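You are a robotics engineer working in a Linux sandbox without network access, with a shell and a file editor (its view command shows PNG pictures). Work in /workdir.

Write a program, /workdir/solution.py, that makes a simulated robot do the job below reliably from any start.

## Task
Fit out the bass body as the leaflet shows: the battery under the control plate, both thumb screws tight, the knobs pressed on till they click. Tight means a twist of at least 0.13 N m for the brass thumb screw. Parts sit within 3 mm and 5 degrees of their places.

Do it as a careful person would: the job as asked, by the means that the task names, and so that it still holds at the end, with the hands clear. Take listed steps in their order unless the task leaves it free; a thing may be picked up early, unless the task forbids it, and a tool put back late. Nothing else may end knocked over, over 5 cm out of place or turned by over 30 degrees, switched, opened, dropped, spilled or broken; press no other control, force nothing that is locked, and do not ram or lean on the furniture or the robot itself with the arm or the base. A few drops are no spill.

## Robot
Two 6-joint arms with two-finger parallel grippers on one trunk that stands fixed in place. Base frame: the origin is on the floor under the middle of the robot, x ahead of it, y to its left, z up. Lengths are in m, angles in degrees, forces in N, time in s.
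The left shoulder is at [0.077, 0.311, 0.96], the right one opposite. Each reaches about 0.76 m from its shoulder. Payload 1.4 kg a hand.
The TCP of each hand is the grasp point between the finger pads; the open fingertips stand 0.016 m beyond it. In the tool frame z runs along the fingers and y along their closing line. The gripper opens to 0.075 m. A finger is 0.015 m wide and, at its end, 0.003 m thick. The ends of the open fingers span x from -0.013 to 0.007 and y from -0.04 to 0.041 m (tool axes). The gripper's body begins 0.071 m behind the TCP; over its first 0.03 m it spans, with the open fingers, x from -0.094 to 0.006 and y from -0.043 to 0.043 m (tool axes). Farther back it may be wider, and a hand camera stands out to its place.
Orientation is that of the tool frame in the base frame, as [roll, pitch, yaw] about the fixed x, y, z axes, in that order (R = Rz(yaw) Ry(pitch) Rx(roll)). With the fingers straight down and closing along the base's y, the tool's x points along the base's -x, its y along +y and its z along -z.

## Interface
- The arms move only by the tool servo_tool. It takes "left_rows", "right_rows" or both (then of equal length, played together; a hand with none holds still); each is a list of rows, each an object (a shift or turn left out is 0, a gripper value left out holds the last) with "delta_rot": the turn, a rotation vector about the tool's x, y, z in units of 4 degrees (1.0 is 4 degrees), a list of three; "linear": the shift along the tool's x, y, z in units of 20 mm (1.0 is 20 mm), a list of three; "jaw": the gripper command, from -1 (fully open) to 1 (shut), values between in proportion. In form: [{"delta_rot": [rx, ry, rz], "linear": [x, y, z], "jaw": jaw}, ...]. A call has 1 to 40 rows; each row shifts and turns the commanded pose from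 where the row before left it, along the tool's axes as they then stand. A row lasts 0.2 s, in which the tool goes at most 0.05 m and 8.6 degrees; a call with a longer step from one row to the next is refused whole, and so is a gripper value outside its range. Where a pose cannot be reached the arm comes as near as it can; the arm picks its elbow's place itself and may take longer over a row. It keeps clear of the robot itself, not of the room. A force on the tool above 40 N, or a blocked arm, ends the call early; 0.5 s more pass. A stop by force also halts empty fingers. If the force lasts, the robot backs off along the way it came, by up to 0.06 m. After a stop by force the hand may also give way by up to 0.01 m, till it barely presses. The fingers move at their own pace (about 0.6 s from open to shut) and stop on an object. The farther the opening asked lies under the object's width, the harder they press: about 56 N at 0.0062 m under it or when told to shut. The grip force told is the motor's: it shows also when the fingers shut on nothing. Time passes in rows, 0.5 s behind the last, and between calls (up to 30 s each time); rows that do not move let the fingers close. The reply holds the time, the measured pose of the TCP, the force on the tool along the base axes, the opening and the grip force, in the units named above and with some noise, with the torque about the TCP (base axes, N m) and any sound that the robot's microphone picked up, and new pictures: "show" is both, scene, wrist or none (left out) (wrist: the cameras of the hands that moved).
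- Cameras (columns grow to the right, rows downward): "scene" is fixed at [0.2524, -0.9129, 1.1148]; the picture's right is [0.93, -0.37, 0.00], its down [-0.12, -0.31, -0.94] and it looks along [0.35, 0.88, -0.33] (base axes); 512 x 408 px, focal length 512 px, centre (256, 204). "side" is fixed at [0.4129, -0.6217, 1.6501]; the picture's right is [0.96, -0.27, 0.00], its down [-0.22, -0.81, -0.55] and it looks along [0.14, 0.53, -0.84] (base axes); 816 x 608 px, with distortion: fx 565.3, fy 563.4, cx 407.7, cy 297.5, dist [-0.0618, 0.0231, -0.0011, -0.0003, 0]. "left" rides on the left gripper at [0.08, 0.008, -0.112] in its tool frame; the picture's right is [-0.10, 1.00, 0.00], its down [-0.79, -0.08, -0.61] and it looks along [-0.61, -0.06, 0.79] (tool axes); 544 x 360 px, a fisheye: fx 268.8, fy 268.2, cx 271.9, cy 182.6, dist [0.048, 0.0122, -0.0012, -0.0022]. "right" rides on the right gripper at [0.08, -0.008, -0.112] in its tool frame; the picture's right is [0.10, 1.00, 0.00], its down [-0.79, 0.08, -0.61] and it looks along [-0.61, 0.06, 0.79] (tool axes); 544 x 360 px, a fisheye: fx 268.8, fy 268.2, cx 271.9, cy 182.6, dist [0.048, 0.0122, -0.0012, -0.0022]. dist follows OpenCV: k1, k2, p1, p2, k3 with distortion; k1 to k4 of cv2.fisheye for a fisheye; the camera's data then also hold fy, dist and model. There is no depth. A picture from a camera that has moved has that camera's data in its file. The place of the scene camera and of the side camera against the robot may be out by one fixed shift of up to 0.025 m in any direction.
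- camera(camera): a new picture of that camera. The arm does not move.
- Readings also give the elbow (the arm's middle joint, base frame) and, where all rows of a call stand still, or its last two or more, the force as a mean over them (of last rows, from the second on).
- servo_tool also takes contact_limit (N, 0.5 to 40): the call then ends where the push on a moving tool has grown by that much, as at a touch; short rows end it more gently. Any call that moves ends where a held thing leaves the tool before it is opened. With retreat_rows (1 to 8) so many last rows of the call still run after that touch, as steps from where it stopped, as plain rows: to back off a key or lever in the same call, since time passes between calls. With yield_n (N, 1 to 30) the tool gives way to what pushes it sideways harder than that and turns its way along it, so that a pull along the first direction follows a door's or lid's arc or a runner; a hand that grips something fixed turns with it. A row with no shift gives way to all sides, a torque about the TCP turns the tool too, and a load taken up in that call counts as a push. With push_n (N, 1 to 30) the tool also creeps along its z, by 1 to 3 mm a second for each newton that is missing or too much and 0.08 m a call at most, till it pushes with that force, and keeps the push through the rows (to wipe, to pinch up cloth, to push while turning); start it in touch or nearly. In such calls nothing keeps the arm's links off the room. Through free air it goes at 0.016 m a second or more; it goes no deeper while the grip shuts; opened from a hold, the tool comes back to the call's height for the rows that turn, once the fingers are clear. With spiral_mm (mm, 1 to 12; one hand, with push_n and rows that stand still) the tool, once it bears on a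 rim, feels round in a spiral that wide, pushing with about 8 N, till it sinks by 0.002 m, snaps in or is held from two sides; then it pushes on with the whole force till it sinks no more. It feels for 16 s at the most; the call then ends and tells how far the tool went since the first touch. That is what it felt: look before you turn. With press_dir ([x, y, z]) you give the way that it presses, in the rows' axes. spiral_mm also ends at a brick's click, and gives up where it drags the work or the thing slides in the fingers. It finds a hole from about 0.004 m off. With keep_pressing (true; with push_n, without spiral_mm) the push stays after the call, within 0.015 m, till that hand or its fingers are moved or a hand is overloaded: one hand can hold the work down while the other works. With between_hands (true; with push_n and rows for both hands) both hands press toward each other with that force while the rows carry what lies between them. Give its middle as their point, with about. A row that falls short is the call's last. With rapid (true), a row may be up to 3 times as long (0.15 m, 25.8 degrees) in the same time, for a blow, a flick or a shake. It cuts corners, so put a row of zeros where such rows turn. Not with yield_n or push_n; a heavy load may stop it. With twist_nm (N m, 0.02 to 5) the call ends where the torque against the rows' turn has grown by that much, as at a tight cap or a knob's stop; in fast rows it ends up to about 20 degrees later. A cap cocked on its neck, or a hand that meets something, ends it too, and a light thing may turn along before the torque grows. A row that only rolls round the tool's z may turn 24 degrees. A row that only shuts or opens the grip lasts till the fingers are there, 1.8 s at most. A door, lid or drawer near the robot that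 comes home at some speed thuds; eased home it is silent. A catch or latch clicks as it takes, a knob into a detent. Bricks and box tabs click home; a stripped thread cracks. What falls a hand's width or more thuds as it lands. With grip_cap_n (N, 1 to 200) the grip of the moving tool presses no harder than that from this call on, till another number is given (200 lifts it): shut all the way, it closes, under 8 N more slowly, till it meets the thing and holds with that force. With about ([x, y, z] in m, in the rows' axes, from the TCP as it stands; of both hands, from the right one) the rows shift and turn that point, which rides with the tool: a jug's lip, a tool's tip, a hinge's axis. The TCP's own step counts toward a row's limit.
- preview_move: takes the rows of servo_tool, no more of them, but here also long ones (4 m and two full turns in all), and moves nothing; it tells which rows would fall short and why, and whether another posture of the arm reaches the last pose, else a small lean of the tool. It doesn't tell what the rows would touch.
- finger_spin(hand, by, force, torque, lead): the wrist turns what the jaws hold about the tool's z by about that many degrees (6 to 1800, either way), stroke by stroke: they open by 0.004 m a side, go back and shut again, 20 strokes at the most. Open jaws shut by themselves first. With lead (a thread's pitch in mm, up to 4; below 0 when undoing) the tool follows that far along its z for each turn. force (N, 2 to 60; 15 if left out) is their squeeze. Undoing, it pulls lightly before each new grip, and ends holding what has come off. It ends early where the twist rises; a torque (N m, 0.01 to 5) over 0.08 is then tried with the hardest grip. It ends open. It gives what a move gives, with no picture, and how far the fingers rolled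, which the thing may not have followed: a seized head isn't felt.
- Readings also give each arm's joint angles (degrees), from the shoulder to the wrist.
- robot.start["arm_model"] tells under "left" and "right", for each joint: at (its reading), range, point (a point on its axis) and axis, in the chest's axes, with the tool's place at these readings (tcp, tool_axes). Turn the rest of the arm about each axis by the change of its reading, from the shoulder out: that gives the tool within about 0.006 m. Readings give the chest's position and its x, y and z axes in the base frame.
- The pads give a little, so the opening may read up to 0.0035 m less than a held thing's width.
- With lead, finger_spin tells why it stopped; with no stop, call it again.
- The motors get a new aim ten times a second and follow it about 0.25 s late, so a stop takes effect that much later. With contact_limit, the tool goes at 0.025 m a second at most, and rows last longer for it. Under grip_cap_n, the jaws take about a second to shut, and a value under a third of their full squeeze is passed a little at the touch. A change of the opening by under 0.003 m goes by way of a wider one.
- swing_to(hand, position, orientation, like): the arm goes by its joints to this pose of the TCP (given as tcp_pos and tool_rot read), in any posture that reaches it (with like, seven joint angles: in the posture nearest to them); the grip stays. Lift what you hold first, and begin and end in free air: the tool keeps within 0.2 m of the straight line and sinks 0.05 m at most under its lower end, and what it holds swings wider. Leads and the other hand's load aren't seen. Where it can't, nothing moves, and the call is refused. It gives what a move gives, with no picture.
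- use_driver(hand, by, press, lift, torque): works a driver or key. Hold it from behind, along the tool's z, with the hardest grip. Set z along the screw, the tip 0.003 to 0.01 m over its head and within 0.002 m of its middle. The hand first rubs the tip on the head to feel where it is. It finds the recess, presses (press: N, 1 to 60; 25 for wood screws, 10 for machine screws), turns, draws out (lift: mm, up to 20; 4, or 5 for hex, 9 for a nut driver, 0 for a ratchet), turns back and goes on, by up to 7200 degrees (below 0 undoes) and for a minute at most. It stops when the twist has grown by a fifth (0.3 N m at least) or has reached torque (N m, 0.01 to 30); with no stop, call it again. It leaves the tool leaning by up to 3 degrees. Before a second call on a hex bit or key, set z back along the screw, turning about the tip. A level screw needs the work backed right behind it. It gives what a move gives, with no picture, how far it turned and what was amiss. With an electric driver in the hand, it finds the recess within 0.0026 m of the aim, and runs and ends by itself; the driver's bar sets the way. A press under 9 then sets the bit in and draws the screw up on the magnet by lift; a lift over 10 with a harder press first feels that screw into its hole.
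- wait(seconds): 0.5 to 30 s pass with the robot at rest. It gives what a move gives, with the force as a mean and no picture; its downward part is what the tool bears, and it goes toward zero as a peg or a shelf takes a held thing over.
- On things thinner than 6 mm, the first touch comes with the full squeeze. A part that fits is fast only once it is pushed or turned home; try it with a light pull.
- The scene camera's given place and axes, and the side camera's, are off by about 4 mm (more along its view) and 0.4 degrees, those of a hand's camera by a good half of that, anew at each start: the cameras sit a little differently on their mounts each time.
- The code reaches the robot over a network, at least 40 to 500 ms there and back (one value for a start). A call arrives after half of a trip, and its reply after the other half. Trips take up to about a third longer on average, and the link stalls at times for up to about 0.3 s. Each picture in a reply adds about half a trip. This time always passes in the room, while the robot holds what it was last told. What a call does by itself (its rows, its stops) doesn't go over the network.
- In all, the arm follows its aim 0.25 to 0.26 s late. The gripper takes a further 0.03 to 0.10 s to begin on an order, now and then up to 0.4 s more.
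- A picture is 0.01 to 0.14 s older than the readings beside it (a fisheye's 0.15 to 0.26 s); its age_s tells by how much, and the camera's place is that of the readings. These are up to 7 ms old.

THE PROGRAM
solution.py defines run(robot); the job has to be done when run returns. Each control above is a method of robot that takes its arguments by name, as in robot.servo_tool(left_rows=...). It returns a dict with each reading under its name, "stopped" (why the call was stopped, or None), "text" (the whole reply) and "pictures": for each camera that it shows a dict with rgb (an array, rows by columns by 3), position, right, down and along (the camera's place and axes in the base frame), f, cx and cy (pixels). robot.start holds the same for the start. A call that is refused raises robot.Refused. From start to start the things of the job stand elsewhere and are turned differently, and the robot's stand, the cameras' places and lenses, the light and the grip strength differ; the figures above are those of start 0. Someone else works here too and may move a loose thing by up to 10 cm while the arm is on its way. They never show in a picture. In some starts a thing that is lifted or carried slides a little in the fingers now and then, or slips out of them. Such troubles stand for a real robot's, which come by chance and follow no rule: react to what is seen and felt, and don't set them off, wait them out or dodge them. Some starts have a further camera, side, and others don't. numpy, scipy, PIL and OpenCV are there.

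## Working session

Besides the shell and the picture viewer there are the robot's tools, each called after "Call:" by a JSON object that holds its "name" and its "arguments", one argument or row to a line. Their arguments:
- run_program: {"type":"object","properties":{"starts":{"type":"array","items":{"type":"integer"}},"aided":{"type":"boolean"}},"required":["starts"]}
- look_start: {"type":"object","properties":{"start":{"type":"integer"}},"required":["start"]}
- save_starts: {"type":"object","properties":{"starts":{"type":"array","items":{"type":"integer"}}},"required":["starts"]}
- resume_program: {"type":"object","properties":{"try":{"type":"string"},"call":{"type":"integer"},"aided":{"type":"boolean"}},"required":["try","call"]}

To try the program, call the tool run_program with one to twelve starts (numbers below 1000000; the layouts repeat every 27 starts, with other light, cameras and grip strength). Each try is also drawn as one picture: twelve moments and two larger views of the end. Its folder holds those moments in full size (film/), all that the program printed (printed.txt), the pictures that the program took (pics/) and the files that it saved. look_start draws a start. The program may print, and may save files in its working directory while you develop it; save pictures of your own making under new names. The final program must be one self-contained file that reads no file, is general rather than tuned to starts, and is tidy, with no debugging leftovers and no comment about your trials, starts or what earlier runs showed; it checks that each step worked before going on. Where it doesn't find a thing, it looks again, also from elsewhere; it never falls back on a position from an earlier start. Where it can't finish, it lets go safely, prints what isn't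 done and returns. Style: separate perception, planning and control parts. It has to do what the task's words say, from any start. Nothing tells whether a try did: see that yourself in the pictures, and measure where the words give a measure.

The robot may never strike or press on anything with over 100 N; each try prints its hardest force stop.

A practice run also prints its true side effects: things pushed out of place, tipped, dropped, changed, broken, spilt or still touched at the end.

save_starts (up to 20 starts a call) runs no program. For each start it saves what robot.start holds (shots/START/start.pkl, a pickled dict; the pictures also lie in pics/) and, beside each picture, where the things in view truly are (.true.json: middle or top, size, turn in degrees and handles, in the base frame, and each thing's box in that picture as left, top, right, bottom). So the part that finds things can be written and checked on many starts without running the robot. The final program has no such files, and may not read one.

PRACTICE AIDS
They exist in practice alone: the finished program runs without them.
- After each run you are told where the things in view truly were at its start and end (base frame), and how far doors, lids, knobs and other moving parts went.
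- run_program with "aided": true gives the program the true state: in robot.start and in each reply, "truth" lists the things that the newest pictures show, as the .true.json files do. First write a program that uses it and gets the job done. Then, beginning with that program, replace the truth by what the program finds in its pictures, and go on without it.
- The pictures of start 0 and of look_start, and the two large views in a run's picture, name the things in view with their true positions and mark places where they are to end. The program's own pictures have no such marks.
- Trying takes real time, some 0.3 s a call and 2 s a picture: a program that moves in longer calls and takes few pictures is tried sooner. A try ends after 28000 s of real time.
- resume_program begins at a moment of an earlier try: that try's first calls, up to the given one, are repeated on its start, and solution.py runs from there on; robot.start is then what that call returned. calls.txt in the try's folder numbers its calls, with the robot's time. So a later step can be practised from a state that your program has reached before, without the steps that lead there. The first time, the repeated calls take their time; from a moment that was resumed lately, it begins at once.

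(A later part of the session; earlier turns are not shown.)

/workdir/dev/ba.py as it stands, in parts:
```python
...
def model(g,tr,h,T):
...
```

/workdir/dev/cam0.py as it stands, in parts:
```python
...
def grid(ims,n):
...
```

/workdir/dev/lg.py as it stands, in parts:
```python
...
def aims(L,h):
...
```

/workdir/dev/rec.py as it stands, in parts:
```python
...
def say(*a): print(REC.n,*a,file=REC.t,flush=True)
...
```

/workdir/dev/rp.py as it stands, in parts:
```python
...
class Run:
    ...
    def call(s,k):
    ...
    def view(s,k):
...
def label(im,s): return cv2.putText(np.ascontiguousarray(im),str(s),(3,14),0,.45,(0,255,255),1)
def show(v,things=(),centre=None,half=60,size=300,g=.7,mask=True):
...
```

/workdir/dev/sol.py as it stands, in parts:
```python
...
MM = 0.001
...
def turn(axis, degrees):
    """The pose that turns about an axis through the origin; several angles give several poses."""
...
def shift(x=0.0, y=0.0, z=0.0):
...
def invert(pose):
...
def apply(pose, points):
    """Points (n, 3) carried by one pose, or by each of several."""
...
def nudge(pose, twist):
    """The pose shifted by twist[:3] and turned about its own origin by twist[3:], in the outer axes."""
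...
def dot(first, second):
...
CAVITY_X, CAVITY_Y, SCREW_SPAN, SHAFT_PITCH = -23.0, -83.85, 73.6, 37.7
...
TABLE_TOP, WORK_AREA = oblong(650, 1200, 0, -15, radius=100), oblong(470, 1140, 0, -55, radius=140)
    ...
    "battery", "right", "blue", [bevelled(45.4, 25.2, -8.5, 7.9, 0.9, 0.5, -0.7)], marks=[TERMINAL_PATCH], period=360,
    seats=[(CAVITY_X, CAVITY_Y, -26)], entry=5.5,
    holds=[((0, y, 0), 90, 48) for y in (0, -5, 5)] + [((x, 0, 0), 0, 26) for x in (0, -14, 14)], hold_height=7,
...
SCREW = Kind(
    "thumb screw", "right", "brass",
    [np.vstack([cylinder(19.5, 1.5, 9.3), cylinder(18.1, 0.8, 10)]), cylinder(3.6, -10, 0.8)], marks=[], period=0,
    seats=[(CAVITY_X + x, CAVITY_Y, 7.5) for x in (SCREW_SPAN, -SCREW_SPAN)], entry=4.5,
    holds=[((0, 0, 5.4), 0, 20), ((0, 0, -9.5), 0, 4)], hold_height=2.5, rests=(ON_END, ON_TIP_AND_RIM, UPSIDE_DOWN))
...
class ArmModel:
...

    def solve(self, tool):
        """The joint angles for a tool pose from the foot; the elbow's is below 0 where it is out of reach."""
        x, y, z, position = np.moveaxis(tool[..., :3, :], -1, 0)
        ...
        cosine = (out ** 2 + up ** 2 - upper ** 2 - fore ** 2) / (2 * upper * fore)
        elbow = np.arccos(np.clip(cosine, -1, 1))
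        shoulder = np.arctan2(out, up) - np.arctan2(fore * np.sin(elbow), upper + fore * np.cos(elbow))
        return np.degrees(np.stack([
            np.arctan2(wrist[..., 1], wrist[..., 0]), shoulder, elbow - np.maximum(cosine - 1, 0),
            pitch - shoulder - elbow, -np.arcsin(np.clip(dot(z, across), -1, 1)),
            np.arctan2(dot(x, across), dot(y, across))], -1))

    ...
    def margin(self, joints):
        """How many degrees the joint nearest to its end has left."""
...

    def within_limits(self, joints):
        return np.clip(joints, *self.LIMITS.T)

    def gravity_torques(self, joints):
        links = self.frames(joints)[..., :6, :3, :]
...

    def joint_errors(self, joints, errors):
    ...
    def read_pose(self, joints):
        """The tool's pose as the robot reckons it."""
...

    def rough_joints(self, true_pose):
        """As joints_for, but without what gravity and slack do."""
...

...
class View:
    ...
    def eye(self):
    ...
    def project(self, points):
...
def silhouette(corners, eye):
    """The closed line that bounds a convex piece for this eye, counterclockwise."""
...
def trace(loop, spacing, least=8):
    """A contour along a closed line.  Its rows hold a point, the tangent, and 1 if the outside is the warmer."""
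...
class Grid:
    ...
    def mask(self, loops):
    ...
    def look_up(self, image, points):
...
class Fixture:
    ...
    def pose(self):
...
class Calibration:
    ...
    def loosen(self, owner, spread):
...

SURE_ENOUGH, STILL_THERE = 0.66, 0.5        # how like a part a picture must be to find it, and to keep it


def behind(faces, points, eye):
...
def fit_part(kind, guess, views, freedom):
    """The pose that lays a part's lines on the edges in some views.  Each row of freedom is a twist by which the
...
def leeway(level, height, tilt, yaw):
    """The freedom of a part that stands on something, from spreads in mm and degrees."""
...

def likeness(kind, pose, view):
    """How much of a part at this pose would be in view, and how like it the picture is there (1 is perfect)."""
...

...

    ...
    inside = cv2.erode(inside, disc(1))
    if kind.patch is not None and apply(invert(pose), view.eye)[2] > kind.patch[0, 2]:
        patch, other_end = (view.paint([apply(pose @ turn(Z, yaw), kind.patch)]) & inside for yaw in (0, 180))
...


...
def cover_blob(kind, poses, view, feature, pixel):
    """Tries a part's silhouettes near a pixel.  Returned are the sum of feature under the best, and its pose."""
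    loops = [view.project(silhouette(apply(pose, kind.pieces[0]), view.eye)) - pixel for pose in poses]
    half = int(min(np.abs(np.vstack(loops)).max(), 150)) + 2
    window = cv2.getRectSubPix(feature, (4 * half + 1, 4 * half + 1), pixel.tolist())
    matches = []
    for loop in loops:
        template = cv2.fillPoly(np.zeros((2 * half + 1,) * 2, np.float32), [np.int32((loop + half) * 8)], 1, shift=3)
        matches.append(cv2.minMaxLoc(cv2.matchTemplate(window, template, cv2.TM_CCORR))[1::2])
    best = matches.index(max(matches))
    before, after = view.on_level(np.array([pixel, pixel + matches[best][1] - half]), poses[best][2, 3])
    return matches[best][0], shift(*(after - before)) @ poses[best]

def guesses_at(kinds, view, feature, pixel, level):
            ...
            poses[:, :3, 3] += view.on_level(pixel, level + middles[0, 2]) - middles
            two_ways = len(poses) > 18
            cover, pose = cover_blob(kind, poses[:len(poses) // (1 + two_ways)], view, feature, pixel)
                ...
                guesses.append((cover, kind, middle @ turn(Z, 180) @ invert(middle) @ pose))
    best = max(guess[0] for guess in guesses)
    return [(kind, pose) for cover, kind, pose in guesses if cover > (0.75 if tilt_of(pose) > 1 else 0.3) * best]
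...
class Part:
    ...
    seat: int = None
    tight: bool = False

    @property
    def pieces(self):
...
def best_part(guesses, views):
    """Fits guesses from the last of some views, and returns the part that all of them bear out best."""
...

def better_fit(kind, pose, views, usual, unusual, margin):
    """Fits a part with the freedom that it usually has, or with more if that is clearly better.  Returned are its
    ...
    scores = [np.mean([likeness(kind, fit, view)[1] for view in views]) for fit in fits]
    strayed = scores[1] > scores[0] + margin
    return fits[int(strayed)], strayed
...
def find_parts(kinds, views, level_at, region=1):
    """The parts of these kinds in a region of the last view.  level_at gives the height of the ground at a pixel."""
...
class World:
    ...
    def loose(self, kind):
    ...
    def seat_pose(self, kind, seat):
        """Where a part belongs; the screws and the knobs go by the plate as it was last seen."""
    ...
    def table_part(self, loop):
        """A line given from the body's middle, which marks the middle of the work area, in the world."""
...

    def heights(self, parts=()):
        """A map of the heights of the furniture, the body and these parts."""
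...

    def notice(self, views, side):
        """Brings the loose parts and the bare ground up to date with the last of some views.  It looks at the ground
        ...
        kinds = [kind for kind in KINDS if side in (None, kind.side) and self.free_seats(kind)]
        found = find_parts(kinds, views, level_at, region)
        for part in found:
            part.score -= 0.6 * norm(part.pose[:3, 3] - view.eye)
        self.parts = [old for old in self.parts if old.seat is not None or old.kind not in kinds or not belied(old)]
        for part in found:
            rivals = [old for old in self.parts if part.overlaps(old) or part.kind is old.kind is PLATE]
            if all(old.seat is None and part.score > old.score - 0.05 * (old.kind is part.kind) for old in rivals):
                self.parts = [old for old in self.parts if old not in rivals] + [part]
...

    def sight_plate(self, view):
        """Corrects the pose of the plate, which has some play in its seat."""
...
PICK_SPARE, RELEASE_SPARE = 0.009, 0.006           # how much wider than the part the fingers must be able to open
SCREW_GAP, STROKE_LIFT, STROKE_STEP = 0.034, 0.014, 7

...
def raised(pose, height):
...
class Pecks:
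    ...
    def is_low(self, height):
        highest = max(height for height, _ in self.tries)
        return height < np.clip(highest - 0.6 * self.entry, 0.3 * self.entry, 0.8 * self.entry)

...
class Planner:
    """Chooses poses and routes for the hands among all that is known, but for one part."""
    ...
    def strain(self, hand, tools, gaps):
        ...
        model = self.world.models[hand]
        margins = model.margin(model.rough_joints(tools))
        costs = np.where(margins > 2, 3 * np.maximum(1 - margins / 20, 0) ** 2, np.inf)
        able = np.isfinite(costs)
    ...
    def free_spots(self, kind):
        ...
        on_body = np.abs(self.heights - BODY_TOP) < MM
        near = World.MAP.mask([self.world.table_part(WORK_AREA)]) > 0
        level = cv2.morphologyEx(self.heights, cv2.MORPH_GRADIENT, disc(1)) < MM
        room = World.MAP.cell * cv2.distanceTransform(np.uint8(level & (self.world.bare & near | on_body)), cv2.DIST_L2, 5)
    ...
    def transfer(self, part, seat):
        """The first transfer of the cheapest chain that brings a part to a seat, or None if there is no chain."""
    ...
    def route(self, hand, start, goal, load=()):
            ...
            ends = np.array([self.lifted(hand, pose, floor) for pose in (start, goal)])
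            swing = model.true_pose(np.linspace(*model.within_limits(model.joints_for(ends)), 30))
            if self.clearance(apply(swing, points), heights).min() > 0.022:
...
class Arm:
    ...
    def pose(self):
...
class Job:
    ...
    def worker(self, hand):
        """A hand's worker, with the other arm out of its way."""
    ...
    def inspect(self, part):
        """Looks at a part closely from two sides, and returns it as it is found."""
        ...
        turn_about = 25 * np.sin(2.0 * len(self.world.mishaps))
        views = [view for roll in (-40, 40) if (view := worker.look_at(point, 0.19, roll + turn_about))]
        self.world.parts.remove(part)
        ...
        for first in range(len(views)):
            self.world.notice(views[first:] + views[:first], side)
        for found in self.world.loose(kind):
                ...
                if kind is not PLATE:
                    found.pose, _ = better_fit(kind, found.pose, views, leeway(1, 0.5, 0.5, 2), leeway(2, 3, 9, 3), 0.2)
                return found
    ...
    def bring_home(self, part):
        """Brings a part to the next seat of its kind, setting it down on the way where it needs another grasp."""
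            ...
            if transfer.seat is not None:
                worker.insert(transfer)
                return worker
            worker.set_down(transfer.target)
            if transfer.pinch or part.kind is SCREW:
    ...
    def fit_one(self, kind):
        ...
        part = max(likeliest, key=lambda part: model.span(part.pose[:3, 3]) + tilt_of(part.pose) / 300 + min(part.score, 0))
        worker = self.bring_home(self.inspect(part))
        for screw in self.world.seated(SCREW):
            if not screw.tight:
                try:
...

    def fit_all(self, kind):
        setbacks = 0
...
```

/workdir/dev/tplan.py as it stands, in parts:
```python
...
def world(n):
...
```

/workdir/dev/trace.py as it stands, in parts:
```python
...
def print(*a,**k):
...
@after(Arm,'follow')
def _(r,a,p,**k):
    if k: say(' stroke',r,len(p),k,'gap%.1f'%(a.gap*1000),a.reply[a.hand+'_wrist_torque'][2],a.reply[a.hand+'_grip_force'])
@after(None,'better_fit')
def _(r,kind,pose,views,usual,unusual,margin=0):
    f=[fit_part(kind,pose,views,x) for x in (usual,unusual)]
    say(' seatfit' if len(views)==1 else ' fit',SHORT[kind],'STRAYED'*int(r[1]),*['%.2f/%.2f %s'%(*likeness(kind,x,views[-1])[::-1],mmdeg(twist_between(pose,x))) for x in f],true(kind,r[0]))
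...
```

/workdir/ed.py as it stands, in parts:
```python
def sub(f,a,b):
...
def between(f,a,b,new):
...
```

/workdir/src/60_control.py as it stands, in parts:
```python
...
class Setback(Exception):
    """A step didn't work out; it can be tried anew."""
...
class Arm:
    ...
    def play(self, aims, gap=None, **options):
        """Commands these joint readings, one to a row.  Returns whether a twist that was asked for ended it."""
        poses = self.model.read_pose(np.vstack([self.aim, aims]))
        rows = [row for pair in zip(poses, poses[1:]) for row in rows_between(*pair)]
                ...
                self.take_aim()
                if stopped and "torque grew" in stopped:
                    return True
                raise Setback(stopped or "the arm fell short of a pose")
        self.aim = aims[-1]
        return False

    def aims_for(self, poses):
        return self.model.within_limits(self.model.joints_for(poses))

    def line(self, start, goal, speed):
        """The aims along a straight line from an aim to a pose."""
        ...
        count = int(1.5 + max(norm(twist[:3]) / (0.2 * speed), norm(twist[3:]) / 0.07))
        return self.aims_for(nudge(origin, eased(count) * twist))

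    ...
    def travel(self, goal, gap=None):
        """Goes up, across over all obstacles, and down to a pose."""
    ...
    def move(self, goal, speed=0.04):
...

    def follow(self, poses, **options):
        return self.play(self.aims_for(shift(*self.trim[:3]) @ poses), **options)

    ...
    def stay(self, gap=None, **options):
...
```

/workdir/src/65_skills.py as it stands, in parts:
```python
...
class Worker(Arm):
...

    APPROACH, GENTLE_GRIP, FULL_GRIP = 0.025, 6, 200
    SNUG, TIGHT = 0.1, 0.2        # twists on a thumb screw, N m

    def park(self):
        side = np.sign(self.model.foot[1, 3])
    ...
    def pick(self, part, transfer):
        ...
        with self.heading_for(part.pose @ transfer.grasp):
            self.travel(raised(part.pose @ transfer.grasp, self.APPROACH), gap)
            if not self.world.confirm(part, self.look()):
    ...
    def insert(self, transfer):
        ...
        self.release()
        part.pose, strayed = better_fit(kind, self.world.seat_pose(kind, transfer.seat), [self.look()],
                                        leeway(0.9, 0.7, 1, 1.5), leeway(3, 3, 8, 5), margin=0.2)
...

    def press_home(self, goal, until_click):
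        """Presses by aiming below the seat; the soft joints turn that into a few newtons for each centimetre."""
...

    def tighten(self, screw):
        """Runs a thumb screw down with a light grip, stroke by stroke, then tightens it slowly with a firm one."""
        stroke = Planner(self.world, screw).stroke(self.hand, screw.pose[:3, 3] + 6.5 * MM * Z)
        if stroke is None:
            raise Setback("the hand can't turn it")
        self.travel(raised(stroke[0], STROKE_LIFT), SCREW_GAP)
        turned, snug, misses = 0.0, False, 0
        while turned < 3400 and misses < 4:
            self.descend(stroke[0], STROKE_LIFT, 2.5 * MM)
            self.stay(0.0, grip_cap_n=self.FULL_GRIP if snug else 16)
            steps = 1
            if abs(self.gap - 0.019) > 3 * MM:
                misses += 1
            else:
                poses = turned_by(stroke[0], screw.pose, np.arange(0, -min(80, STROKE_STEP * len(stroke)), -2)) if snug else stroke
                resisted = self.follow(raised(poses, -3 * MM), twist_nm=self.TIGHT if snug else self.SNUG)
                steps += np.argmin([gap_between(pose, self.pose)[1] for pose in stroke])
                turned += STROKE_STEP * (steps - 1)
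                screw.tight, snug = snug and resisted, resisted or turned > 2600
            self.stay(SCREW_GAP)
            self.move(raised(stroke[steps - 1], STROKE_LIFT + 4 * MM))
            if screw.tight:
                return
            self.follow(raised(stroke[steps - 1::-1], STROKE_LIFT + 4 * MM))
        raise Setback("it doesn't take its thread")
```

```bash
cd /workdir && for s in 10 12 2; do echo "-- $s"; N=9000 W=130 ./tt 014 $s 'found b|PICK|PECK|PRINT|seatfit|!' | awk '/PECK/{printf "%s ", $(NF-1); next} {print}'; done; N=2300 W=100 ./tt 014 2 'stroke' | sed -E "s/\{'twist_nm': //" | tr '\n' ';'
```

```text
-- 10
44 found battery(223,-213,729 y161 t0 s0.79) TRUE [16.3 -7.6 -1.2] yaw-179 tilt0 z0.728
44 PICK battery r seat None w26 r0.19 t-30 j6:24 m49 > r0.30 t-30 j6:-2 m20 [0. 0. 7.] [282. -502. 728.5]
61 PICK battery r seat 0 w48 r0.30 t12 j6:85 m32 > r0.36 t12 j6:-53 m63 [0. 0. 9.] [359.9 -92.7 736. ]
3.6 3.2 2.0 1.4 113 seatfit battery 0.64/0.48 [1.6 0.3 -0.3 -0. -0.1 0.2] 0.67/0.47 [1.6 1. -1. -0.6 0.1 0.3] TRUE [-0.4 -2.7 0.3] yaw-179 tilt0 z
113 PRINT battery: fitted
118 PICK plate r seat 0 w6 r0.45 t1 j6:3 m35 > r0.36 t0 j6:31 m47 [0. 0. 12.] [359.8 -92.8 765. ]
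0.7 138 seatfit plate 1.11/0.60 [-0.1 -0.2 1.1 0.4 -0.9 0.2] 1.12/0.60 [-0.2 -0.2 1.4 1. -0.7 0.2] TRUE [2.3 -1.2 -0.1] yaw+0 tilt0 z0
138 PRINT control plate: fitted
143 PICK screw r seat 0 w20 r0.57 t24 j6:5 m22 > r0.42 t24 j6:29 m69 [0. 0. 7.9] [433.6 -94.1 769.5]
1.4 -0.7 180 seatfit screw 0.85/1.00 [-0.2 -0.7 0.2 0.1 -0.2 0. ] 0.80/1.00 [-1.4 -0.6 1.2 1.8 -0.8 -0.1] TRUE [1.1 -0.3 0.3] yaw+5 tilt0 z
277 ! servo_tool {'stopped': 'stopped in row 27 (right hand): the torque grew by the amount asked; the commanded pose is now the m
363 ! servo_tool {'stopped': 'stopped in row 3 (right hand): the torque grew by the amount asked; the commanded pose is now the me
365 PRINT thumb screw: fitted
371 PICK screw r seat 1 w20 r0.30 t24 j6:-4 m32 > r0.31 t24 j6:-27 m37 [0. 0. 9.9] [288.4 -92. 769.5]
4.3 3.5 3.7 3.5 -0.7 429 seatfit screw 0.87/1.00 [0.1 -0.8 -0.4 0.3 -0.1 -0. ] 0.76/1.00 [0.7 2.7 3.7 -0.8 0.5 0.1] TRUE [1.1 -2.5 0.9] yaw+37 tilt0 z0
535 ! servo_tool {'stopped': 'stopped in row 9 (right hand): the torque grew by the amount asked; the commanded pose is now the me
-- 12
40 found battery(629,-180,728 y-91 t1 s1.11) TRUE [-2.3 -2. -0.6] yaw-2 tilt0 z0.728
40 PICK battery r seat 0 w48 r0.58 t30 j6:14 m25 > r0.40 t30 j6:-46 m59 [0. 5. 9.] [359.4 -35.2 736. ]
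1.9 1.8 2.2 2.0 1.9 1.8 1.7 4.8 1.8 147 PRINT battery: it doesn't go into its seat
162 found battery(424,-454,728 y-20 t0 s0.73) TRUE [-16. 4.9 -0.9] yaw+179 tilt0 z0.728
162 PICK battery r seat 0 w48 r0.40 t0 j6:-85 m32 > r0.40 t0 j6:-41 m46 [0. -5. 9.] [359.8 -35.4 736. ]
2.8 3.6 2.1 2.4 3.2 3.2 4.4 4.4 2.9 264 PRINT battery: it doesn't go into its seat
279 found battery(413,-438,728 y-30 t0 s1.05) TRUE [-0.8 -1.5 -0.6] yaw+0 tilt0 z0.728
279 PICK battery r seat None w48 r0.38 t0 j6:92 m25 > r0.28 t0 j6:75 m42 [0. 0. 7.] [336. -232. 733.5]
297 PICK battery l seat 0 w48 r0.60 t30 j6:5 m19 > r0.45 t30 j6:42 m64 [0. 0. 9.] [359.8 -35.4 736. ]
1.4 323 seatfit battery 1.22/0.34 [-0.7 -0.6 0.7 -0.2 0.1 -0.5] 1.23/0.35 [-0.7 0.6 1.7 0.8 0.9 -1.8] TRUE [0.3 -0.3 -0.7] yaw+0 tilt0
323 PRINT battery: fitted
330 PICK plate r seat 0 w6 r0.50 t4 j6:-92 m17 > r0.40 t0 j6:26 m39 [0. 0. 12.] [360.1 -35.5 765. ]
-0.1 355 seatfit plate 1.05/0.73 [0.5 0.9 0.1 0.7 -0.4 -0.2] 1.08/0.72 [0.5 1. -0.2 2.1 -0.6 -0. ] TRUE [1. 0.2 0.9] yaw+0 tilt0 z0.766
355 PRINT control plate: fitted
360 PICK screw r seat 0 w20 r0.56 t24 j6:0 m25 > r0.46 t24 j6:91 m26 [0. 0. 7.9] [433.5 -37.9 769.5]
-0.1 390 seatfit screw 0.85/1.00 [-1.4 -0.1 -0.1 -0.2 -0.2 -0.1] 0.88/1.00 [-2.9 1.4 1.4 0.4 2. -0.4] TRUE [0.3 -0.8 0.6] yaw+101 tilt0
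530 ! servo_tool {'stopped': 'stopped in row 4 (right hand): the torque grew by the amount asked; the commanded pose is now the me
532 PRINT thumb screw: fitted
538 PICK screw r seat 1 w20 r0.37 t-6 j6:9 m39 > r0.35 t-6 j6:92 m25 [0. 0. 7.9] [288.5 -33. 769.5]
-1.8 563 seatfit screw 0.88/1.00 [-1.2 -0.4 -0.1 0. -0.1 0.1] 0.90/1.00 [-1.5 0.6 1.9 1.9 -1. 0.8] TRUE [0.8 0.9 0.6] yaw+69 tilt0 z0.7
-- 2
38 found battery(401,-271,733 y9 t0 s0.77) TRUE [-14.2 -3.2 -0.8] yaw-179 tilt0 z0.733
38 PICK battery r seat 0 w48 r0.34 t12 j6:-93 m24 > r0.32 t12 j6:-44 m50 [0. 0. 9.] [299.3 -81.6 736. ]
-0.3 58 seatfit battery 0.68/0.48 [0.7 0.2 0.4 -0. 0.5 0.5] 0.69/0.49 [0.8 -0.1 1. -2.7 2.2 2. ] TRUE [-0.8 -1.3 -0.4] yaw+179 tilt0 z0
58 PRINT battery: fitted
63 PICK plate r seat 0 w6 r0.43 t-1 j6:-76 m41 > r0.32 t0 j6:38 m55 [0. 0. 12.] [299.7 -81.6 765. ]
-0.1 88 seatfit plate 1.11/0.56 [-0.7 0.2 1.3 0.5 -0.9 0.1] 1.09/0.57 [-1.2 0.1 2. 0.8 -0.8 0.1] TRUE [1.6 -1.1 -1.3] yaw+0 tilt0 z0.76
88 PRINT control plate: fitted
93 PICK screw r seat 0 w20 r0.55 t18 j6:8 m23 > r0.38 t18 j6:35 m61 [0. 0. 7.9] [373.1 -81.4 769.5]
4.6 4.5 4.7 4.6 0.7 146 seatfit screw 0.88/1.00 [-0.3 -0.3 0. 0.2 -0.1 0. ] 0.88/1.00 [-1.1 -0.1 0.8 3.3 -2.8 0.1] TRUE [-0.5 -0.8 0.5] yaw-131 tilt0 
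225 ! servo_tool {'stopped': 'stopped in row 28 (right hand): the torque grew by the amount asked; the commanded pose is now the m
239 ! servo_tool {'stopped': 'stopped in row 40 (right hand): the torque grew by the amount asked; the commanded pose is now the m
241 PRINT thumb screw: fitted
246 PICK screw r seat 1 w20 r0.29 t0 j6:-42 m49 > r0.28 t0 j6:47 m48 [0. 0. 7.9] [228.1 -80.4 769.5]
-0.2 271 seatfit screw 0.00/0.00 [0. 0. 0. 0. 0. 0.] 0.00/0.00 [0. 0. 0. 0. 0. 0.] TRUE [0.8 -0.7 0.5] yaw+108 tilt0 z0.770
423 ! servo_tool {'stopped': 'stopped in row 8 (right hand): the torque grew by the amount asked; the commanded pose is now the me
153 stroke False 31 0.1} gap19.0 0.12 13.1;162 stroke False 31 0.1} gap19.2 0.13 12.3;171 stroke False 31 0.1} gap18.9 0.05 13.2;180 stroke False 31 0.1} gap18.9 0.1 13.8;189 stroke False 31 0.1} gap18.8 0.07 13.9;198 stroke False 31 0.1} gap19.1 0.04 11.9;207 stroke False 31 0.1} gap18.8 0.12 13.9;216 stroke False 31 0.1} gap19.1 0.04 15.3;225 stroke True 31 0.1} gap19.0 -0.06 14.6;239 stroke True 40 0.2} gap18.6 -0.05 51.0;279 stroke False 21 0.1} gap19.2 0.08 12.7;288 stroke False 21 0.1} gap19.0 0.08 12.6;297 stroke False 21 0.1} gap19.2 0.1 13.2;306 stroke False 21 0.1} gap19.2 0.05 13.7;315 stroke False 21 0.1} gap19.0 0.04 15.4;324 stroke False 21 0.1} gap18.9 0.04 13.8;333 stroke False 21 0.1} gap18.8 0.09 14.3;342 stroke False 21 0.1} gap19.2 0.07 13.9;351 stroke False 21 0.1} gap19.2 0.06 15.4;360 stroke False 21 0.1} gap19.0 0.09 13.5;369 stroke False 21 0.1} gap19.0 0.0 13.0;378 stroke False 21 0.1} gap19.1 0.0 12.9;387 stroke False 21 0.1} gap19.1 0.06 14.9;396 stroke False 21 0.1} gap19.2 0.08 15.2;405 stroke False 21 0.1} gap18.9 0.03 15.0;414 stroke False 21 0.1} gap18.9 0.1 14.3;423 stroke True 21 0.1} gap19.2 -0.08 14.5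;432 stroke False 40 0.2} gap18.6 0.48 50.9;441 stroke False 21 0.1} gap18.8 0.14 14.3;450 stroke False 21 0.1} gap19.0 0.17 11.7;459 stroke False 40 0.2} gap18.7 0.46 50.9;468 stroke False 40 0.2} gap18.3 0.35 50.6;477 stroke False 40 0.2} gap18.6 0.46 51.2;486 stroke False 40 0.2} gap18.3 0.55 51.1;495 stroke False 40 0.2} gap18.7 0.38 50.9; self.descend(stroke[0], STROKE_LIFT, 2.5 * MM);
```

```bash
cd /workdir
cd dev && python - <<'E'
from rp import *
R=Run('013',10); print(len(R.idx),R.call(len(R.idx)-1)[2]['time'])
R=Run('014',25); t=[R.call(k)[2]['time'] for k in range(len(R.idx))]
def sh(a,b):
    for k in range(a,b):
        n,kw,rep=R.call(k); rows=kw.get('right_rows',kw.get('left_rows',())); print(k,len(rows),'%.1f'%(t[k]-t[k-1]),'z%.0f'%(rep['right_tcp_pos'][2]*1000),*[x for x in kw if 'rows' not in x][:1],end=' | ')
    print()
sh(338,357); sh(430,462); sh(1,18)
print(R.call(346)[2]['text'][:1500])
E
```

```text
7557 11787.2
338 31 7.0 z783 twist_nm | 339 2 1.3 z782 | 340 4 1.4 z798 | 341 31 6.9 z796 | 342 2 1.0 z793 | 343 1 0.8 z788 | 344 1 0.9 z788 | 345 1 0.8 z784 | 346 2 2.1 z782 grip_cap_n | 347 31 12.0 z783 twist_nm | 348 2 1.3 z782 | 349 4 1.5 z798 | 350 31 6.8 z799 | 351 2 1.1 z796 | 352 2 1.0 z789 | 353 1 0.9 z786 | 354 1 0.9 z784 | 355 2 2.0 z783 grip_cap_n | 356 31 10.5 z783 twist_nm | 
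430 3 1.2 z799 | 431 0 0.9 z798 hand | 432 40 8.7 z825 | 433 16 3.8 z794 | 434 2 1.0 z794 show | 435 36 8.0 z791 | 436 2 1.1 z791 show | 437 11 4.2 z766 | 438 2 1.0 z767 show | 439 2 1.2 z757 | 440 2 1.3 z748 | 441 2 1.0 z744 | 442 2 1.1 z738 | 443 2 3.4 z737 grip_cap_n | 444 2 1.0 z737 grip_cap_n | 445 22 5.1 z820 | 446 2 1.0 z820 show | 447 2 1.2 z815 | 448 2 1.0 z811 | 449 2 1.2 z804 | 450 1 0.8 z802 | 451 4 1.5 z817 | 452 2 1.0 z813 | 453 1 0.8 z810 | 454 1 0.9 z805 | 455 1 0.8 z804 | 456 8 2.3 z786 | 457 2 1.0 z786 | 458 2 1.2 z786 | 459 2 2.0 z786 | 460 5 1.7 z809 | 461 2 1.0 z810 show | 
1 0 0.9 z997 hand | 2 0 0.8 z997 hand | 3 18 4.2 z997 | 4 11 2.9 z939 | 5 2 1.0 z939 show | 6 13 3.6 z867 | 7 2 1.0 z867 show | 8 27 6.4 z858 | 9 2 1.0 z858 show | 10 11 4.5 z932 | 11 2 1.0 z932 show | 12 17 5.7 z869 | 13 2 1.1 z869 show | 14 24 7.4 z856 | 15 2 1.0 z856 show | 16 13 4.7 z884 | 17 2 1.0 z884 show | 
time: 735.0
left_tcp_pos: [0.3008, 0.5014, 0.938]
left_tool_rot: [-178.6, 10.2, -140.8]
left_wrist_force: [-0.3, 0.0, 0.4]
left_mean force: [0.21, 0.1, -0.11]
left_wrist_torque: [0.04, 0.01, -0.01]
left_finger_gap: 0.0441
left_grip_force: 0.1
left_joint angles: [-40.6, 9.9, 0.0, 102.5, 57.5, 88.3, -1.4]
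left_elbow: [0.109, 0.344, 1.2199]
right_tcp_pos: [0.3334, -0.0672, 0.782]
right_tool_rot: [178.9, 2.2, -36.3]
right_wrist_force: [-0.9, 0.5, 0.0]
right_mean force: [-0.65, -0.49, 0.6]
right_wrist_torque: [0.04, 0.03, -0.02]
right_finger_gap: 0.019
right_grip_force: 13.2
right_joint angles: [46.4, 32.4, 0.0, 110.5, 38.5, 88.0, -97.3]
right_elbow: [0.1716, -0.1831, 1.1864]
right joints allow a turn about the tool's z of: [220.0, -20.0]
chest position: [-0.0001, -0.0001, 0.96]
chest axes: [[1.0, 0.0, 0.0], [0.0, 1.0, 0.0], [0.0, 0.0, 1.0]]
```

```bash
cd /workdir/dev && python - <<'E'
from rp import *
R=Run('014',25); ims=[]
W,v,r=R.view(267); bad=[p for p in W.loose(SCREW)]; print([(p.pose[:3,3],p.score) for p in bad]); b=bad[-1]
W,v,r=R.view(276); g=W.loose(SCREW)[-1]
for k in (261,263,267,272,274):
    W,v,r=R.view(k); ims.append(label(show(v,[(SCREW,b.pose,(255,0,0)),(SCREW,g.pose)],g.pose[:3,3],40,320),'%d %.2f %.2f'%(r['n'],likeness(SCREW,b.pose,v)[1],likeness(SCREW,fit_part(SCREW,g.pose,[v],leeway(1.2,.5,.5,6)),v)[1])))
for k in (136,138,155,157):
    W,v,r=R.view(k); ims.append(label(cv2.resize(show(v,[(p.kind,p.pose) for p in W.parts],size=544),(320,320)),r['n']))
wr('a',grid(ims,5))
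E
```

```text
[(array([ 0.3 , -0.29,  0.73]), np.float64(0.8550791772193098))]
```

View /workdir/v/a.png

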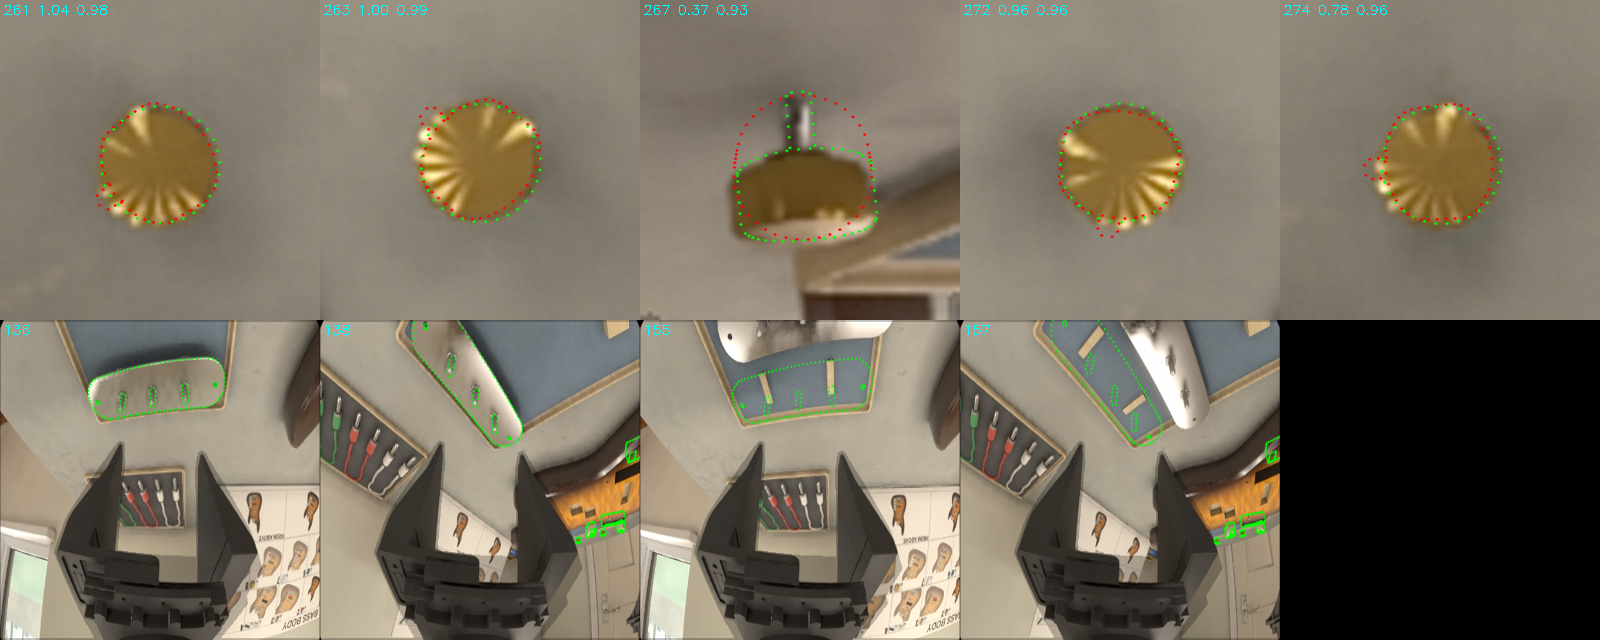

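```bash
cd /workdir && python - <<'E'
from ed import *
# ---- arm model: keep the elbow bent consistently
sub(20,'''    def solve(self, tool):
        """The joint angles for a tool pose from the foot; the elbow's is below 0 where it is out of reach."""''','''    def solve(self, tool, least_bend=0.0):
        """The joint angles for a tool pose from the foot.  It falls short rather than bend the elbow too little."""''')
sub(20,"elbow = np.arccos(np.clip(cosine, -1, 1))","elbow = np.arccos(np.clip(cosine, -1, np.cos(np.radians(least_bend))))")
sub(20,"""shoulder, elbow - np.maximum(cosine - 1, 0),
            pitch - shoulder - elbow, -np.arcsin(np.clip(dot(z, across), -1, 1)),
            np.arctan2""","""shoulder, elbow, pitch - shoulder - elbow,
            -np.arcsin(np.clip(dot(z, across), -1, 1)), np.arctan2""")
between(20,"    def within_limits","    def gravity_torques","")
between(20,"    def rough_joints",None,'''    def rough_joints(self, true_pose, least_bend=0.0):
        """The joint readings for a pose of the tool in the world, without what gravity and slack do."""
        foot, hand = nudge(self.foot, self.errors[self.FOOT]), nudge(np.eye(4), self.errors[self.HAND])
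        return self.solve(invert(foot) @ true_pose @ invert(hand), least_bend) - self.errors[self.OFFSET]

    def joints_for(self, true_pose):
        """The joint readings at which the tool has this pose in the world, as far as the joints go."""
        rough = self.rough_joints(true_pose, self.LIMITS[2, 0] + self.errors[self.OFFSET, 2] + 0.5)
        return np.clip(rough + self.errors[self.OFFSET] - self.joint_errors(rough, self.errors), *self.LIMITS.T)
''')
sub(50,"model.within_limits(model.joints_for(ends))","model.joints_for(ends)")
between(60,"    def aims_for","    def line","")
import re
s=open('src/60_control.py').read().replace('self.aims_for(','self.model.joints_for('); open('src/60_control.py','w').write(s)
sub(50,"""        margins = model.margin(model.rough_joints(tools))
        costs = np""","""        margins = np.minimum(*(model.margin(model.rough_joints(raised(tools, height))) + allowance
                               for height, allowance in ((0, 0), (APPROACH, 3))))
        costs = np""")
sub(50,"SCREW_GAP, STROKE_LIFT","APPROACH = 0.025                                   # from how high the fingers come straight down\nSCREW_GAP, STROKE_LIFT")
s=open('src/65_skills.py').read().replace('self.APPROACH','APPROACH'); open('src/65_skills.py','w').write(s)
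between(65,"    APPROACH, GENTLE_GRIP","    def park",'''    GENTLE_GRIP, LIGHT_GRIP, FIRM_GRIP, FULL_GRIP = 6, 16, 38, 200        # N
    TIGHT = 0.15        # N m on a thumb screw

''')
between(65,"    def tighten",None,'''    def tighten(self, screw):
        """Runs a thumb screw down stroke by stroke, until two strokes on end feel it tight.  The pads then slip on its
        head, which limits the twist.  The strokes before tell what the joints' friction adds to the reading."""
        stroke = Planner(self.world, screw).stroke(self.hand, screw.pose[:3, 3] + 7 * MM * Z)
        if stroke is None:
            raise Setback("the hand can't turn it")
        self.travel(raised(stroke[0], STROKE_LIFT), SCREW_GAP)
        self.world.doubt_body()
        twists = []
        for turned in range(0, 3600, STROKE_STEP * (len(stroke) - 1)):
            self.grip_head(stroke[0], self.LIGHT_GRIP if turned < 1700 else self.FIRM_GRIP)
            self.follow(raised(stroke, -3 * MM))
            twists.append(self.reply[f"{self.hand}_wrist_torque"][2])
            self.stay(SCREW_GAP)
            self.move(raised(stroke[-1], STROKE_LIFT + 4 * MM))
            if len(twists) > 4 and min(twists[-2:]) > np.median(twists[:-2]) + self.TIGHT:
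                return
            self.follow(raised(stroke[::-1], STROKE_LIFT + 4 * MM))
        raise Setback("it doesn't come tight")

    def grip_head(self, tool, grip):
        for _ in range(3):
            self.descend(tool, STROKE_LIFT, 2.5 * MM)
            self.stay(0.0, grip_cap_n=grip)
            if abs(self.gap - 0.019) < 3 * MM:
                return
            self.stay(SCREW_GAP)
            self.move(raised(tool, STROKE_LIFT + 4 * MM))
        raise Setback("the fingers don't find its head")
''')
sub(45,'''    def sight_plate''','''    def doubt_body(self):
        """Allows for the body having slid a little on the table."""
        self.calibration.loosen(self.body, (1.5 * MM, 1.5 * MM, 0.5))

    def sight_plate''')
between(60,'''        """Commands these joint readings''','''        poses = self.model.read_pose(np.vstack''','''        """Commands these joint readings, one to a row."""\n''')
sub(60,'''                if stopped and "torque grew" in stopped:
                    return True
''','''                self.world.doubt_body()
''')
sub(60,'''        self.aim = aims[-1]
        return False
''','''        self.aim = aims[-1]
''')
sub(60,'''    def follow(self, poses, **options):
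        return self.play(self.model.joints_for(shift(*self.trim[:3]) @ poses), **options)''','''    def follow(self, poses):
        self.play(self.model.joints_for(shift(*self.trim[:3]) @ poses))''')
sub(40,"    tight: bool = False\n","")
# ---- thresholds
sub(17,"seats=[(CAVITY_X, CAVITY_Y, -26)], entry=5.5","seats=[(CAVITY_X, CAVITY_Y, -25.2)], entry=5.5")
sub(17,"CAVITY_Y, 7.5) for x in (SCREW_SPAN","CAVITY_Y, 7.1) for x in (SCREW_SPAN")
sub(50,"0.3 * self.entry, 0.8","0.35 * self.entry, 0.8")
# ---- battery direction
between(40,"    loops = [view.project(silhouette(apply(pose, kind.pieces[0])","    best = matches.index",'''    loops = [view.project(silhouette(apply(pose, kind.pieces[0]), view.eye)) - pixel for pose in poses]
    half = int(min(np.abs(np.vstack(loops)).max(), 150)) + 2
    window = cv2.getRectSubPix(feature, (4 * half + 1, 4 * half + 1), pixel.tolist())
    matches = []
    for pose, loop in zip(poses, loops):
        template = cv2.fillPoly(np.zeros((2 * half + 1,) * 2, np.float32), [np.int32((loop + half) * 8)], 1, shift=3)
        if shows_patch(kind, pose, view):
            cv2.fillPoly(template, [np.int32((view.project(apply(pose, kind.patch)) - pixel + half) * 8)], -1, shift=3)
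        matches.append(cv2.minMaxLoc(cv2.matchTemplate(window, template, cv2.TM_CCORR))[1::2])
''')
sub(40,"kind.patch is not None and apply(invert(pose), view.eye)[2] > kind.patch[0, 2]:","shows_patch(kind, pose, view):")
sub(40,"def likeness(",'''def shows_patch(kind, pose, view):
    return kind.patch is not None and apply(invert(pose), view.eye)[2] > kind.patch[0, 2]


def likeness(''')
between(40,"            two_ways = len(poses) > 18","    best = max(guess[0]",'''            cover, pose = cover_blob(kind, poses, view, feature, pixel)
            guesses.append((cover, kind, pose))
            if len(poses) > 18:
                turned_round = poses[np.argmin(dot(poses[:, 0, :3], pose[0, :3]))]
                guesses.append((cover, kind, cover_blob(kind, [turned_round], view, feature, pixel)[1]))
''')
# ---- notice: expected part, doubt outside the work area
sub(45,"def notice(self, views, side):","def notice(self, views, side, expected=()):")
sub(45,'''        found = find_parts(kinds, views, level_at, region)
        for part in found:
''','''        found = find_parts(kinds, views, level_at, region)
        found += [best_part([(part.kind, part.pose)], views) for part in expected]
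        for part in found:
            part.score -= 0.2 * (not self.MAP.look_up(self.work_area(), part.pose[:3, 3]))
        found = [part for part in found if part.score > SURE_ENOUGH]
        for part in found:
''')
sub(45,"    def heights(self",'''    def work_area(self):
        return self.MAP.mask([self.table_part(WORK_AREA)]) > 0

    def heights(self''')
sub(50,"        near = World.MAP.mask([self.world.table_part(WORK_AREA)]) > 0\n","        near = self.world.work_area()\n")
sub(70,"views = [view for roll in (-40, 40) if (view := worker.look_at(point, 0.19, roll + turn_about))]",
"""views = [view for roll, tilt in ((-25, -15), (20, 25))
                 if (view := worker.look_at(point, 0.175 + 0.5 * kind.radius, roll + turn_about, tilt))]""")
sub(70,"self.world.notice(views[first:] + views[:first], side)","self.world.notice(views[first:] + views[:first], side, [part])")
sub(70,'''                worker.insert(transfer)
                return worker
''','''                return worker.insert(transfer)
''')
between(70,"        worker = self.bring_home(self.inspect(part))","    def fit_all","        self.bring_home(self.inspect(part))\n\n")
between(65,"        part.pose, strayed = better_fit","    def press_home",'''        if not self.world.confirm_seat(part, transfer.seat, self.look()):
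            raise Setback("it doesn't sit in its seat")
        if kind is SCREW:
            self.tighten(part)
        part.seat = transfer.seat

''')
sub(45,'''    def doubt_body''','''    def confirm_seat(self, part, seat, view):
        """Corrects the pose of a part that was let go in a seat.  Returns whether it sits there, the right way round."""
        kind, home = part.kind, self.seat_pose(part.kind, seat)
        pose, strayed = better_fit(kind, home, [view], leeway(0.9, 0.7, 1, 1.5), leeway(3, 3, 8, 5))
        if kind.period == 360 and likeness(kind, pose @ turn(Z, 180), view)[1] > likeness(kind, pose, view)[1] + CLEARLY:
            pose, strayed = pose @ turn(Z, 180), True
        part.pose = pose if strayed else home
        return not strayed

    def doubt_body''')
sub(40,"unusual, margin)","unusual)"); sub(40,"scores[0] + margin","scores[0] + CLEARLY"); sub(70,"leeway(2, 3, 9, 3), 0.2)","leeway(2, 3, 9, 3))")
sub(40,"and to keep it\n","and to keep it\nCLEARLY = 0.2                               # how much more like it at another pose, to take that one\n")
sub('dev/trace.py',"""def _(r,a,p,**k):
    if k: say(' stroke',r,len(p),k,""","""def _(r,a,p):
    if a.gap<.025: say(' stroke',len(p),a.reply[a.hand+'_wrist_force'],'z%.1f'%((a.pose[2,3]-p[-1][2,3])*1000),""")
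E
python build.py -; cat dev/tdet2.py dev/tplan.py plan.sh
```

```text
from tdet import *; import collections
R=[];t0=time.time();nv=0
for vi,v in enumerate(V):
    if vi%int(sys.argv[1]) or not v.truth or v.pose[2,2]>-.45: continue
    prep(v); H=W.heights(); nv+=1
    lev=lambda px:.725 if W.MAP.look_up(H,v.on_level(px,.733))>.721 else .72
    kinds=KINDS[:3] if v.h=='left' else KINDS[3:]
    px=np.stack(np.meshgrid(np.arange(544),np.arange(360)),-1); G=v.on_level(px,.73); reg=np.uint8((norm(G-v.eye)<.4)&((G[...,1]>v.fix[0][1,3])==(v.h=='left')))
    found=find_parts(kinds,[v],lev,reg); used=set()
    for t in v.truth:
        k=[NAME[k] for k in NAME if k in t['name']]
        if not k or k[0] not in kinds: continue
        k=k[0]; c=np.array(t['centre']); T=level_pose(*c,t['yaw']); vis=edge_support(v,part_lines(k,T,v.eye)[0])[0]
        m=[p for p in found if norm(p.pose[:3,3]-c)<.016]; used|=set(m)
        if vis<.9 or norm(c-v.eye)>.38: continue
        if not m: R.append(('miss',k.name,appraise(k,fit_part(k,T,[v],leeway(1.5,.5,.5,2)),[v]),vi,k,T)); continue
        p=m[0]; tilt=tilt_of(p.pose); ok=p.kind is k and abs(tilt-t['tilt'])<25 and (not k.period or abs(wrap(yaw_of(p.pose)-t['yaw'],k.period))<12)
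        R.append(('ok' if ok else 'wrong',k.name,p.score,vi,p.kind,p.pose))
    R+=[('false',p.kind.name,p.score,vi,p.kind,p.pose) for p in found if p not in used]
    drop(v)
print(nv,(time.time()-t0)/nv)
for k in KINDS: print(k.name,{w:(len(s),*np.percentile(s,[5,50,95]).round(2).tolist()) for w in('ok','wrong','miss','false') for s in [[r[2] for r in R if r[:2]==(w,k.name)]] if s})
ims=[]; bad=sorted([r for r in R if r[0]!='ok'],key=lambda r:r[:2])
for w,n,s,vi,k,T in bad[::1+len(bad)//61]:
    v=V[vi]; c=T[:3,3]; im,Mx=crop(v,v.project(c),1.5*k.radius/norm(c-v.eye)*269,130)
    for u in v.project(np.vstack(part_lines(k,T,v.eye))[:,:3])@Mx[:,:2].T+Mx[:,2]: cv2.circle(im,tuple(np.int32(u*16)),10,(0,255,0),-1,cv2.LINE_AA,4)
    ims.append(cv2.putText(im,'%s %s %.2f %d'%(w[0],n.split()[-1][:3],s,vi),(1,11),0,.4,(0,255,255)))
wr('a',grid(ims,12))
from fing import *; import sys,time; sys.path.insert(0,'..'); from tr import truth
cv2.setNumThreads(1)
NAME={'saddle':SADDLE,'cream':CREAM_PICKUP,'long':LONG_PICKUP,'rest':THUMB_REST,'battery':BATTERY,'plate':PLATE,'screw':SCREW,'knob':KNOB}
def world(n):
    W=World(pickle.load(open(f'../shots/{n}/start.pkl','rb'))); T=truth(n); b=[t for t in T if 'body' in t['name']][0]
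    B=level_pose(*b['centre'],b['yaw'])@shift(*-BODY_MIDDLE); W.body.place[:]=*B[:2,3],b['yaw']; W.body.found=True
    for h,o in (('left',(-.054,.282)),('right',(-.053,-.299))): W.trays[h].place[:2]=np.add(b['centre'][:2],o)
    W.bare=(W.MAP.mask([W.table_part(TABLE_TOP*.93)])>0)&~(W.MAP.mask([apply(t.pose,t.outside) for t in W.trays.values()])>0)
    for t in T:
        for k in NAME:
            if k in t['name']: W.parts.append(Part(NAME[k],level_pose(*t['centre'],t['yaw'])@turn(Y,t['tilt'] if k=='screw' else 0)))
    return W
def desc(W,h,T):
    m=W.models[h]; J=m.rough_joints(T); return 'r%.2f t%d j6:%d m%d'%(norm((T-m.foot)[:2,3]),(180-tilt_of(T))*np.sign(-T[2,0]),J[5],m.margin(J))
if __name__=='__main__':
  for n in eval(sys.argv[1]):
    W=world(n); t0=time.time(); out=[]
    for kind in KINDS:
        for part in sorted(W.loose(kind),key=lambda p:-norm((p.pose-W.models[kind.side].foot)[:2,3])):
            s=[]
            for k in range(5):
                P=Planner(W,part); tr=P.transfer(part,W.free_seats(kind)[0])
                if not tr:
                    can=np.isfinite(P.grasp_costs(kind,part.pose,PICK_SPARE).min()); d=(part.pose-W.models[kind.side].foot)[:3,3]*(1,1,0)
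                    s.append('NOSEAT' if can else 'NOGRASP r%.3f'%norm(d))
                    if can: break
                    pl=P.pinch(part,kind.side); s.append('pinch '+(desc(W,pl.hand,part.pose@pl.grasp)+' slope%d g%d > '%(np.degrees((part.pose@pl.grasp)[2,1]),pl.width*1000+9)+desc(W,pl.hand,pl.target@pl.grasp) if pl else 'NONE'))
                    if pl: part.pose=pl.target; continue
                    part.pose=shift(*(unit(d)*.06*np.sign(.4-norm(d))))@part.pose@turn(Z,40); continue
                s.append('%s %.1f [%s > %s]'%(tr.hand[0],P.cost,desc(W,tr.hand,part.pose@tr.grasp),desc(W,tr.hand,tr.target@tr.grasp)) if len(sys.argv)>2 else '%s%.0f'%(tr.hand[0],P.cost)); part.pose=tr.target
                if tr.seat is not None: break
            part.seat=tr.seat if tr and tr.seat is not None else W.free_seats(kind)[0]; part.pose=W.seat_pose(kind,part.seat)
            if len(s)>1 or not tr or P.cost>5 or len(sys.argv)>2: out.append([k for k in NAME if NAME[k] is kind][0]+':'+','.join(s))
    print(n,'%.0fs'%(time.time()-t0),(' ' if len(sys.argv)<3 else '\n').join(out),flush=True)
cd /workdir; python build.py - && cd dev && export OMP_NUM_THREADS=1 OPENBLAS_NUM_THREADS=1 && (python tplan.py 'range(0,12)' > /tmp/a.txt 2>&1 & python tplan.py 'range(12,27)' > /tmp/b.txt 2>&1; wait; cat /tmp/a.txt /tmp/b.txt | grep -E "${1:-.}" | head -c 6000)
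```

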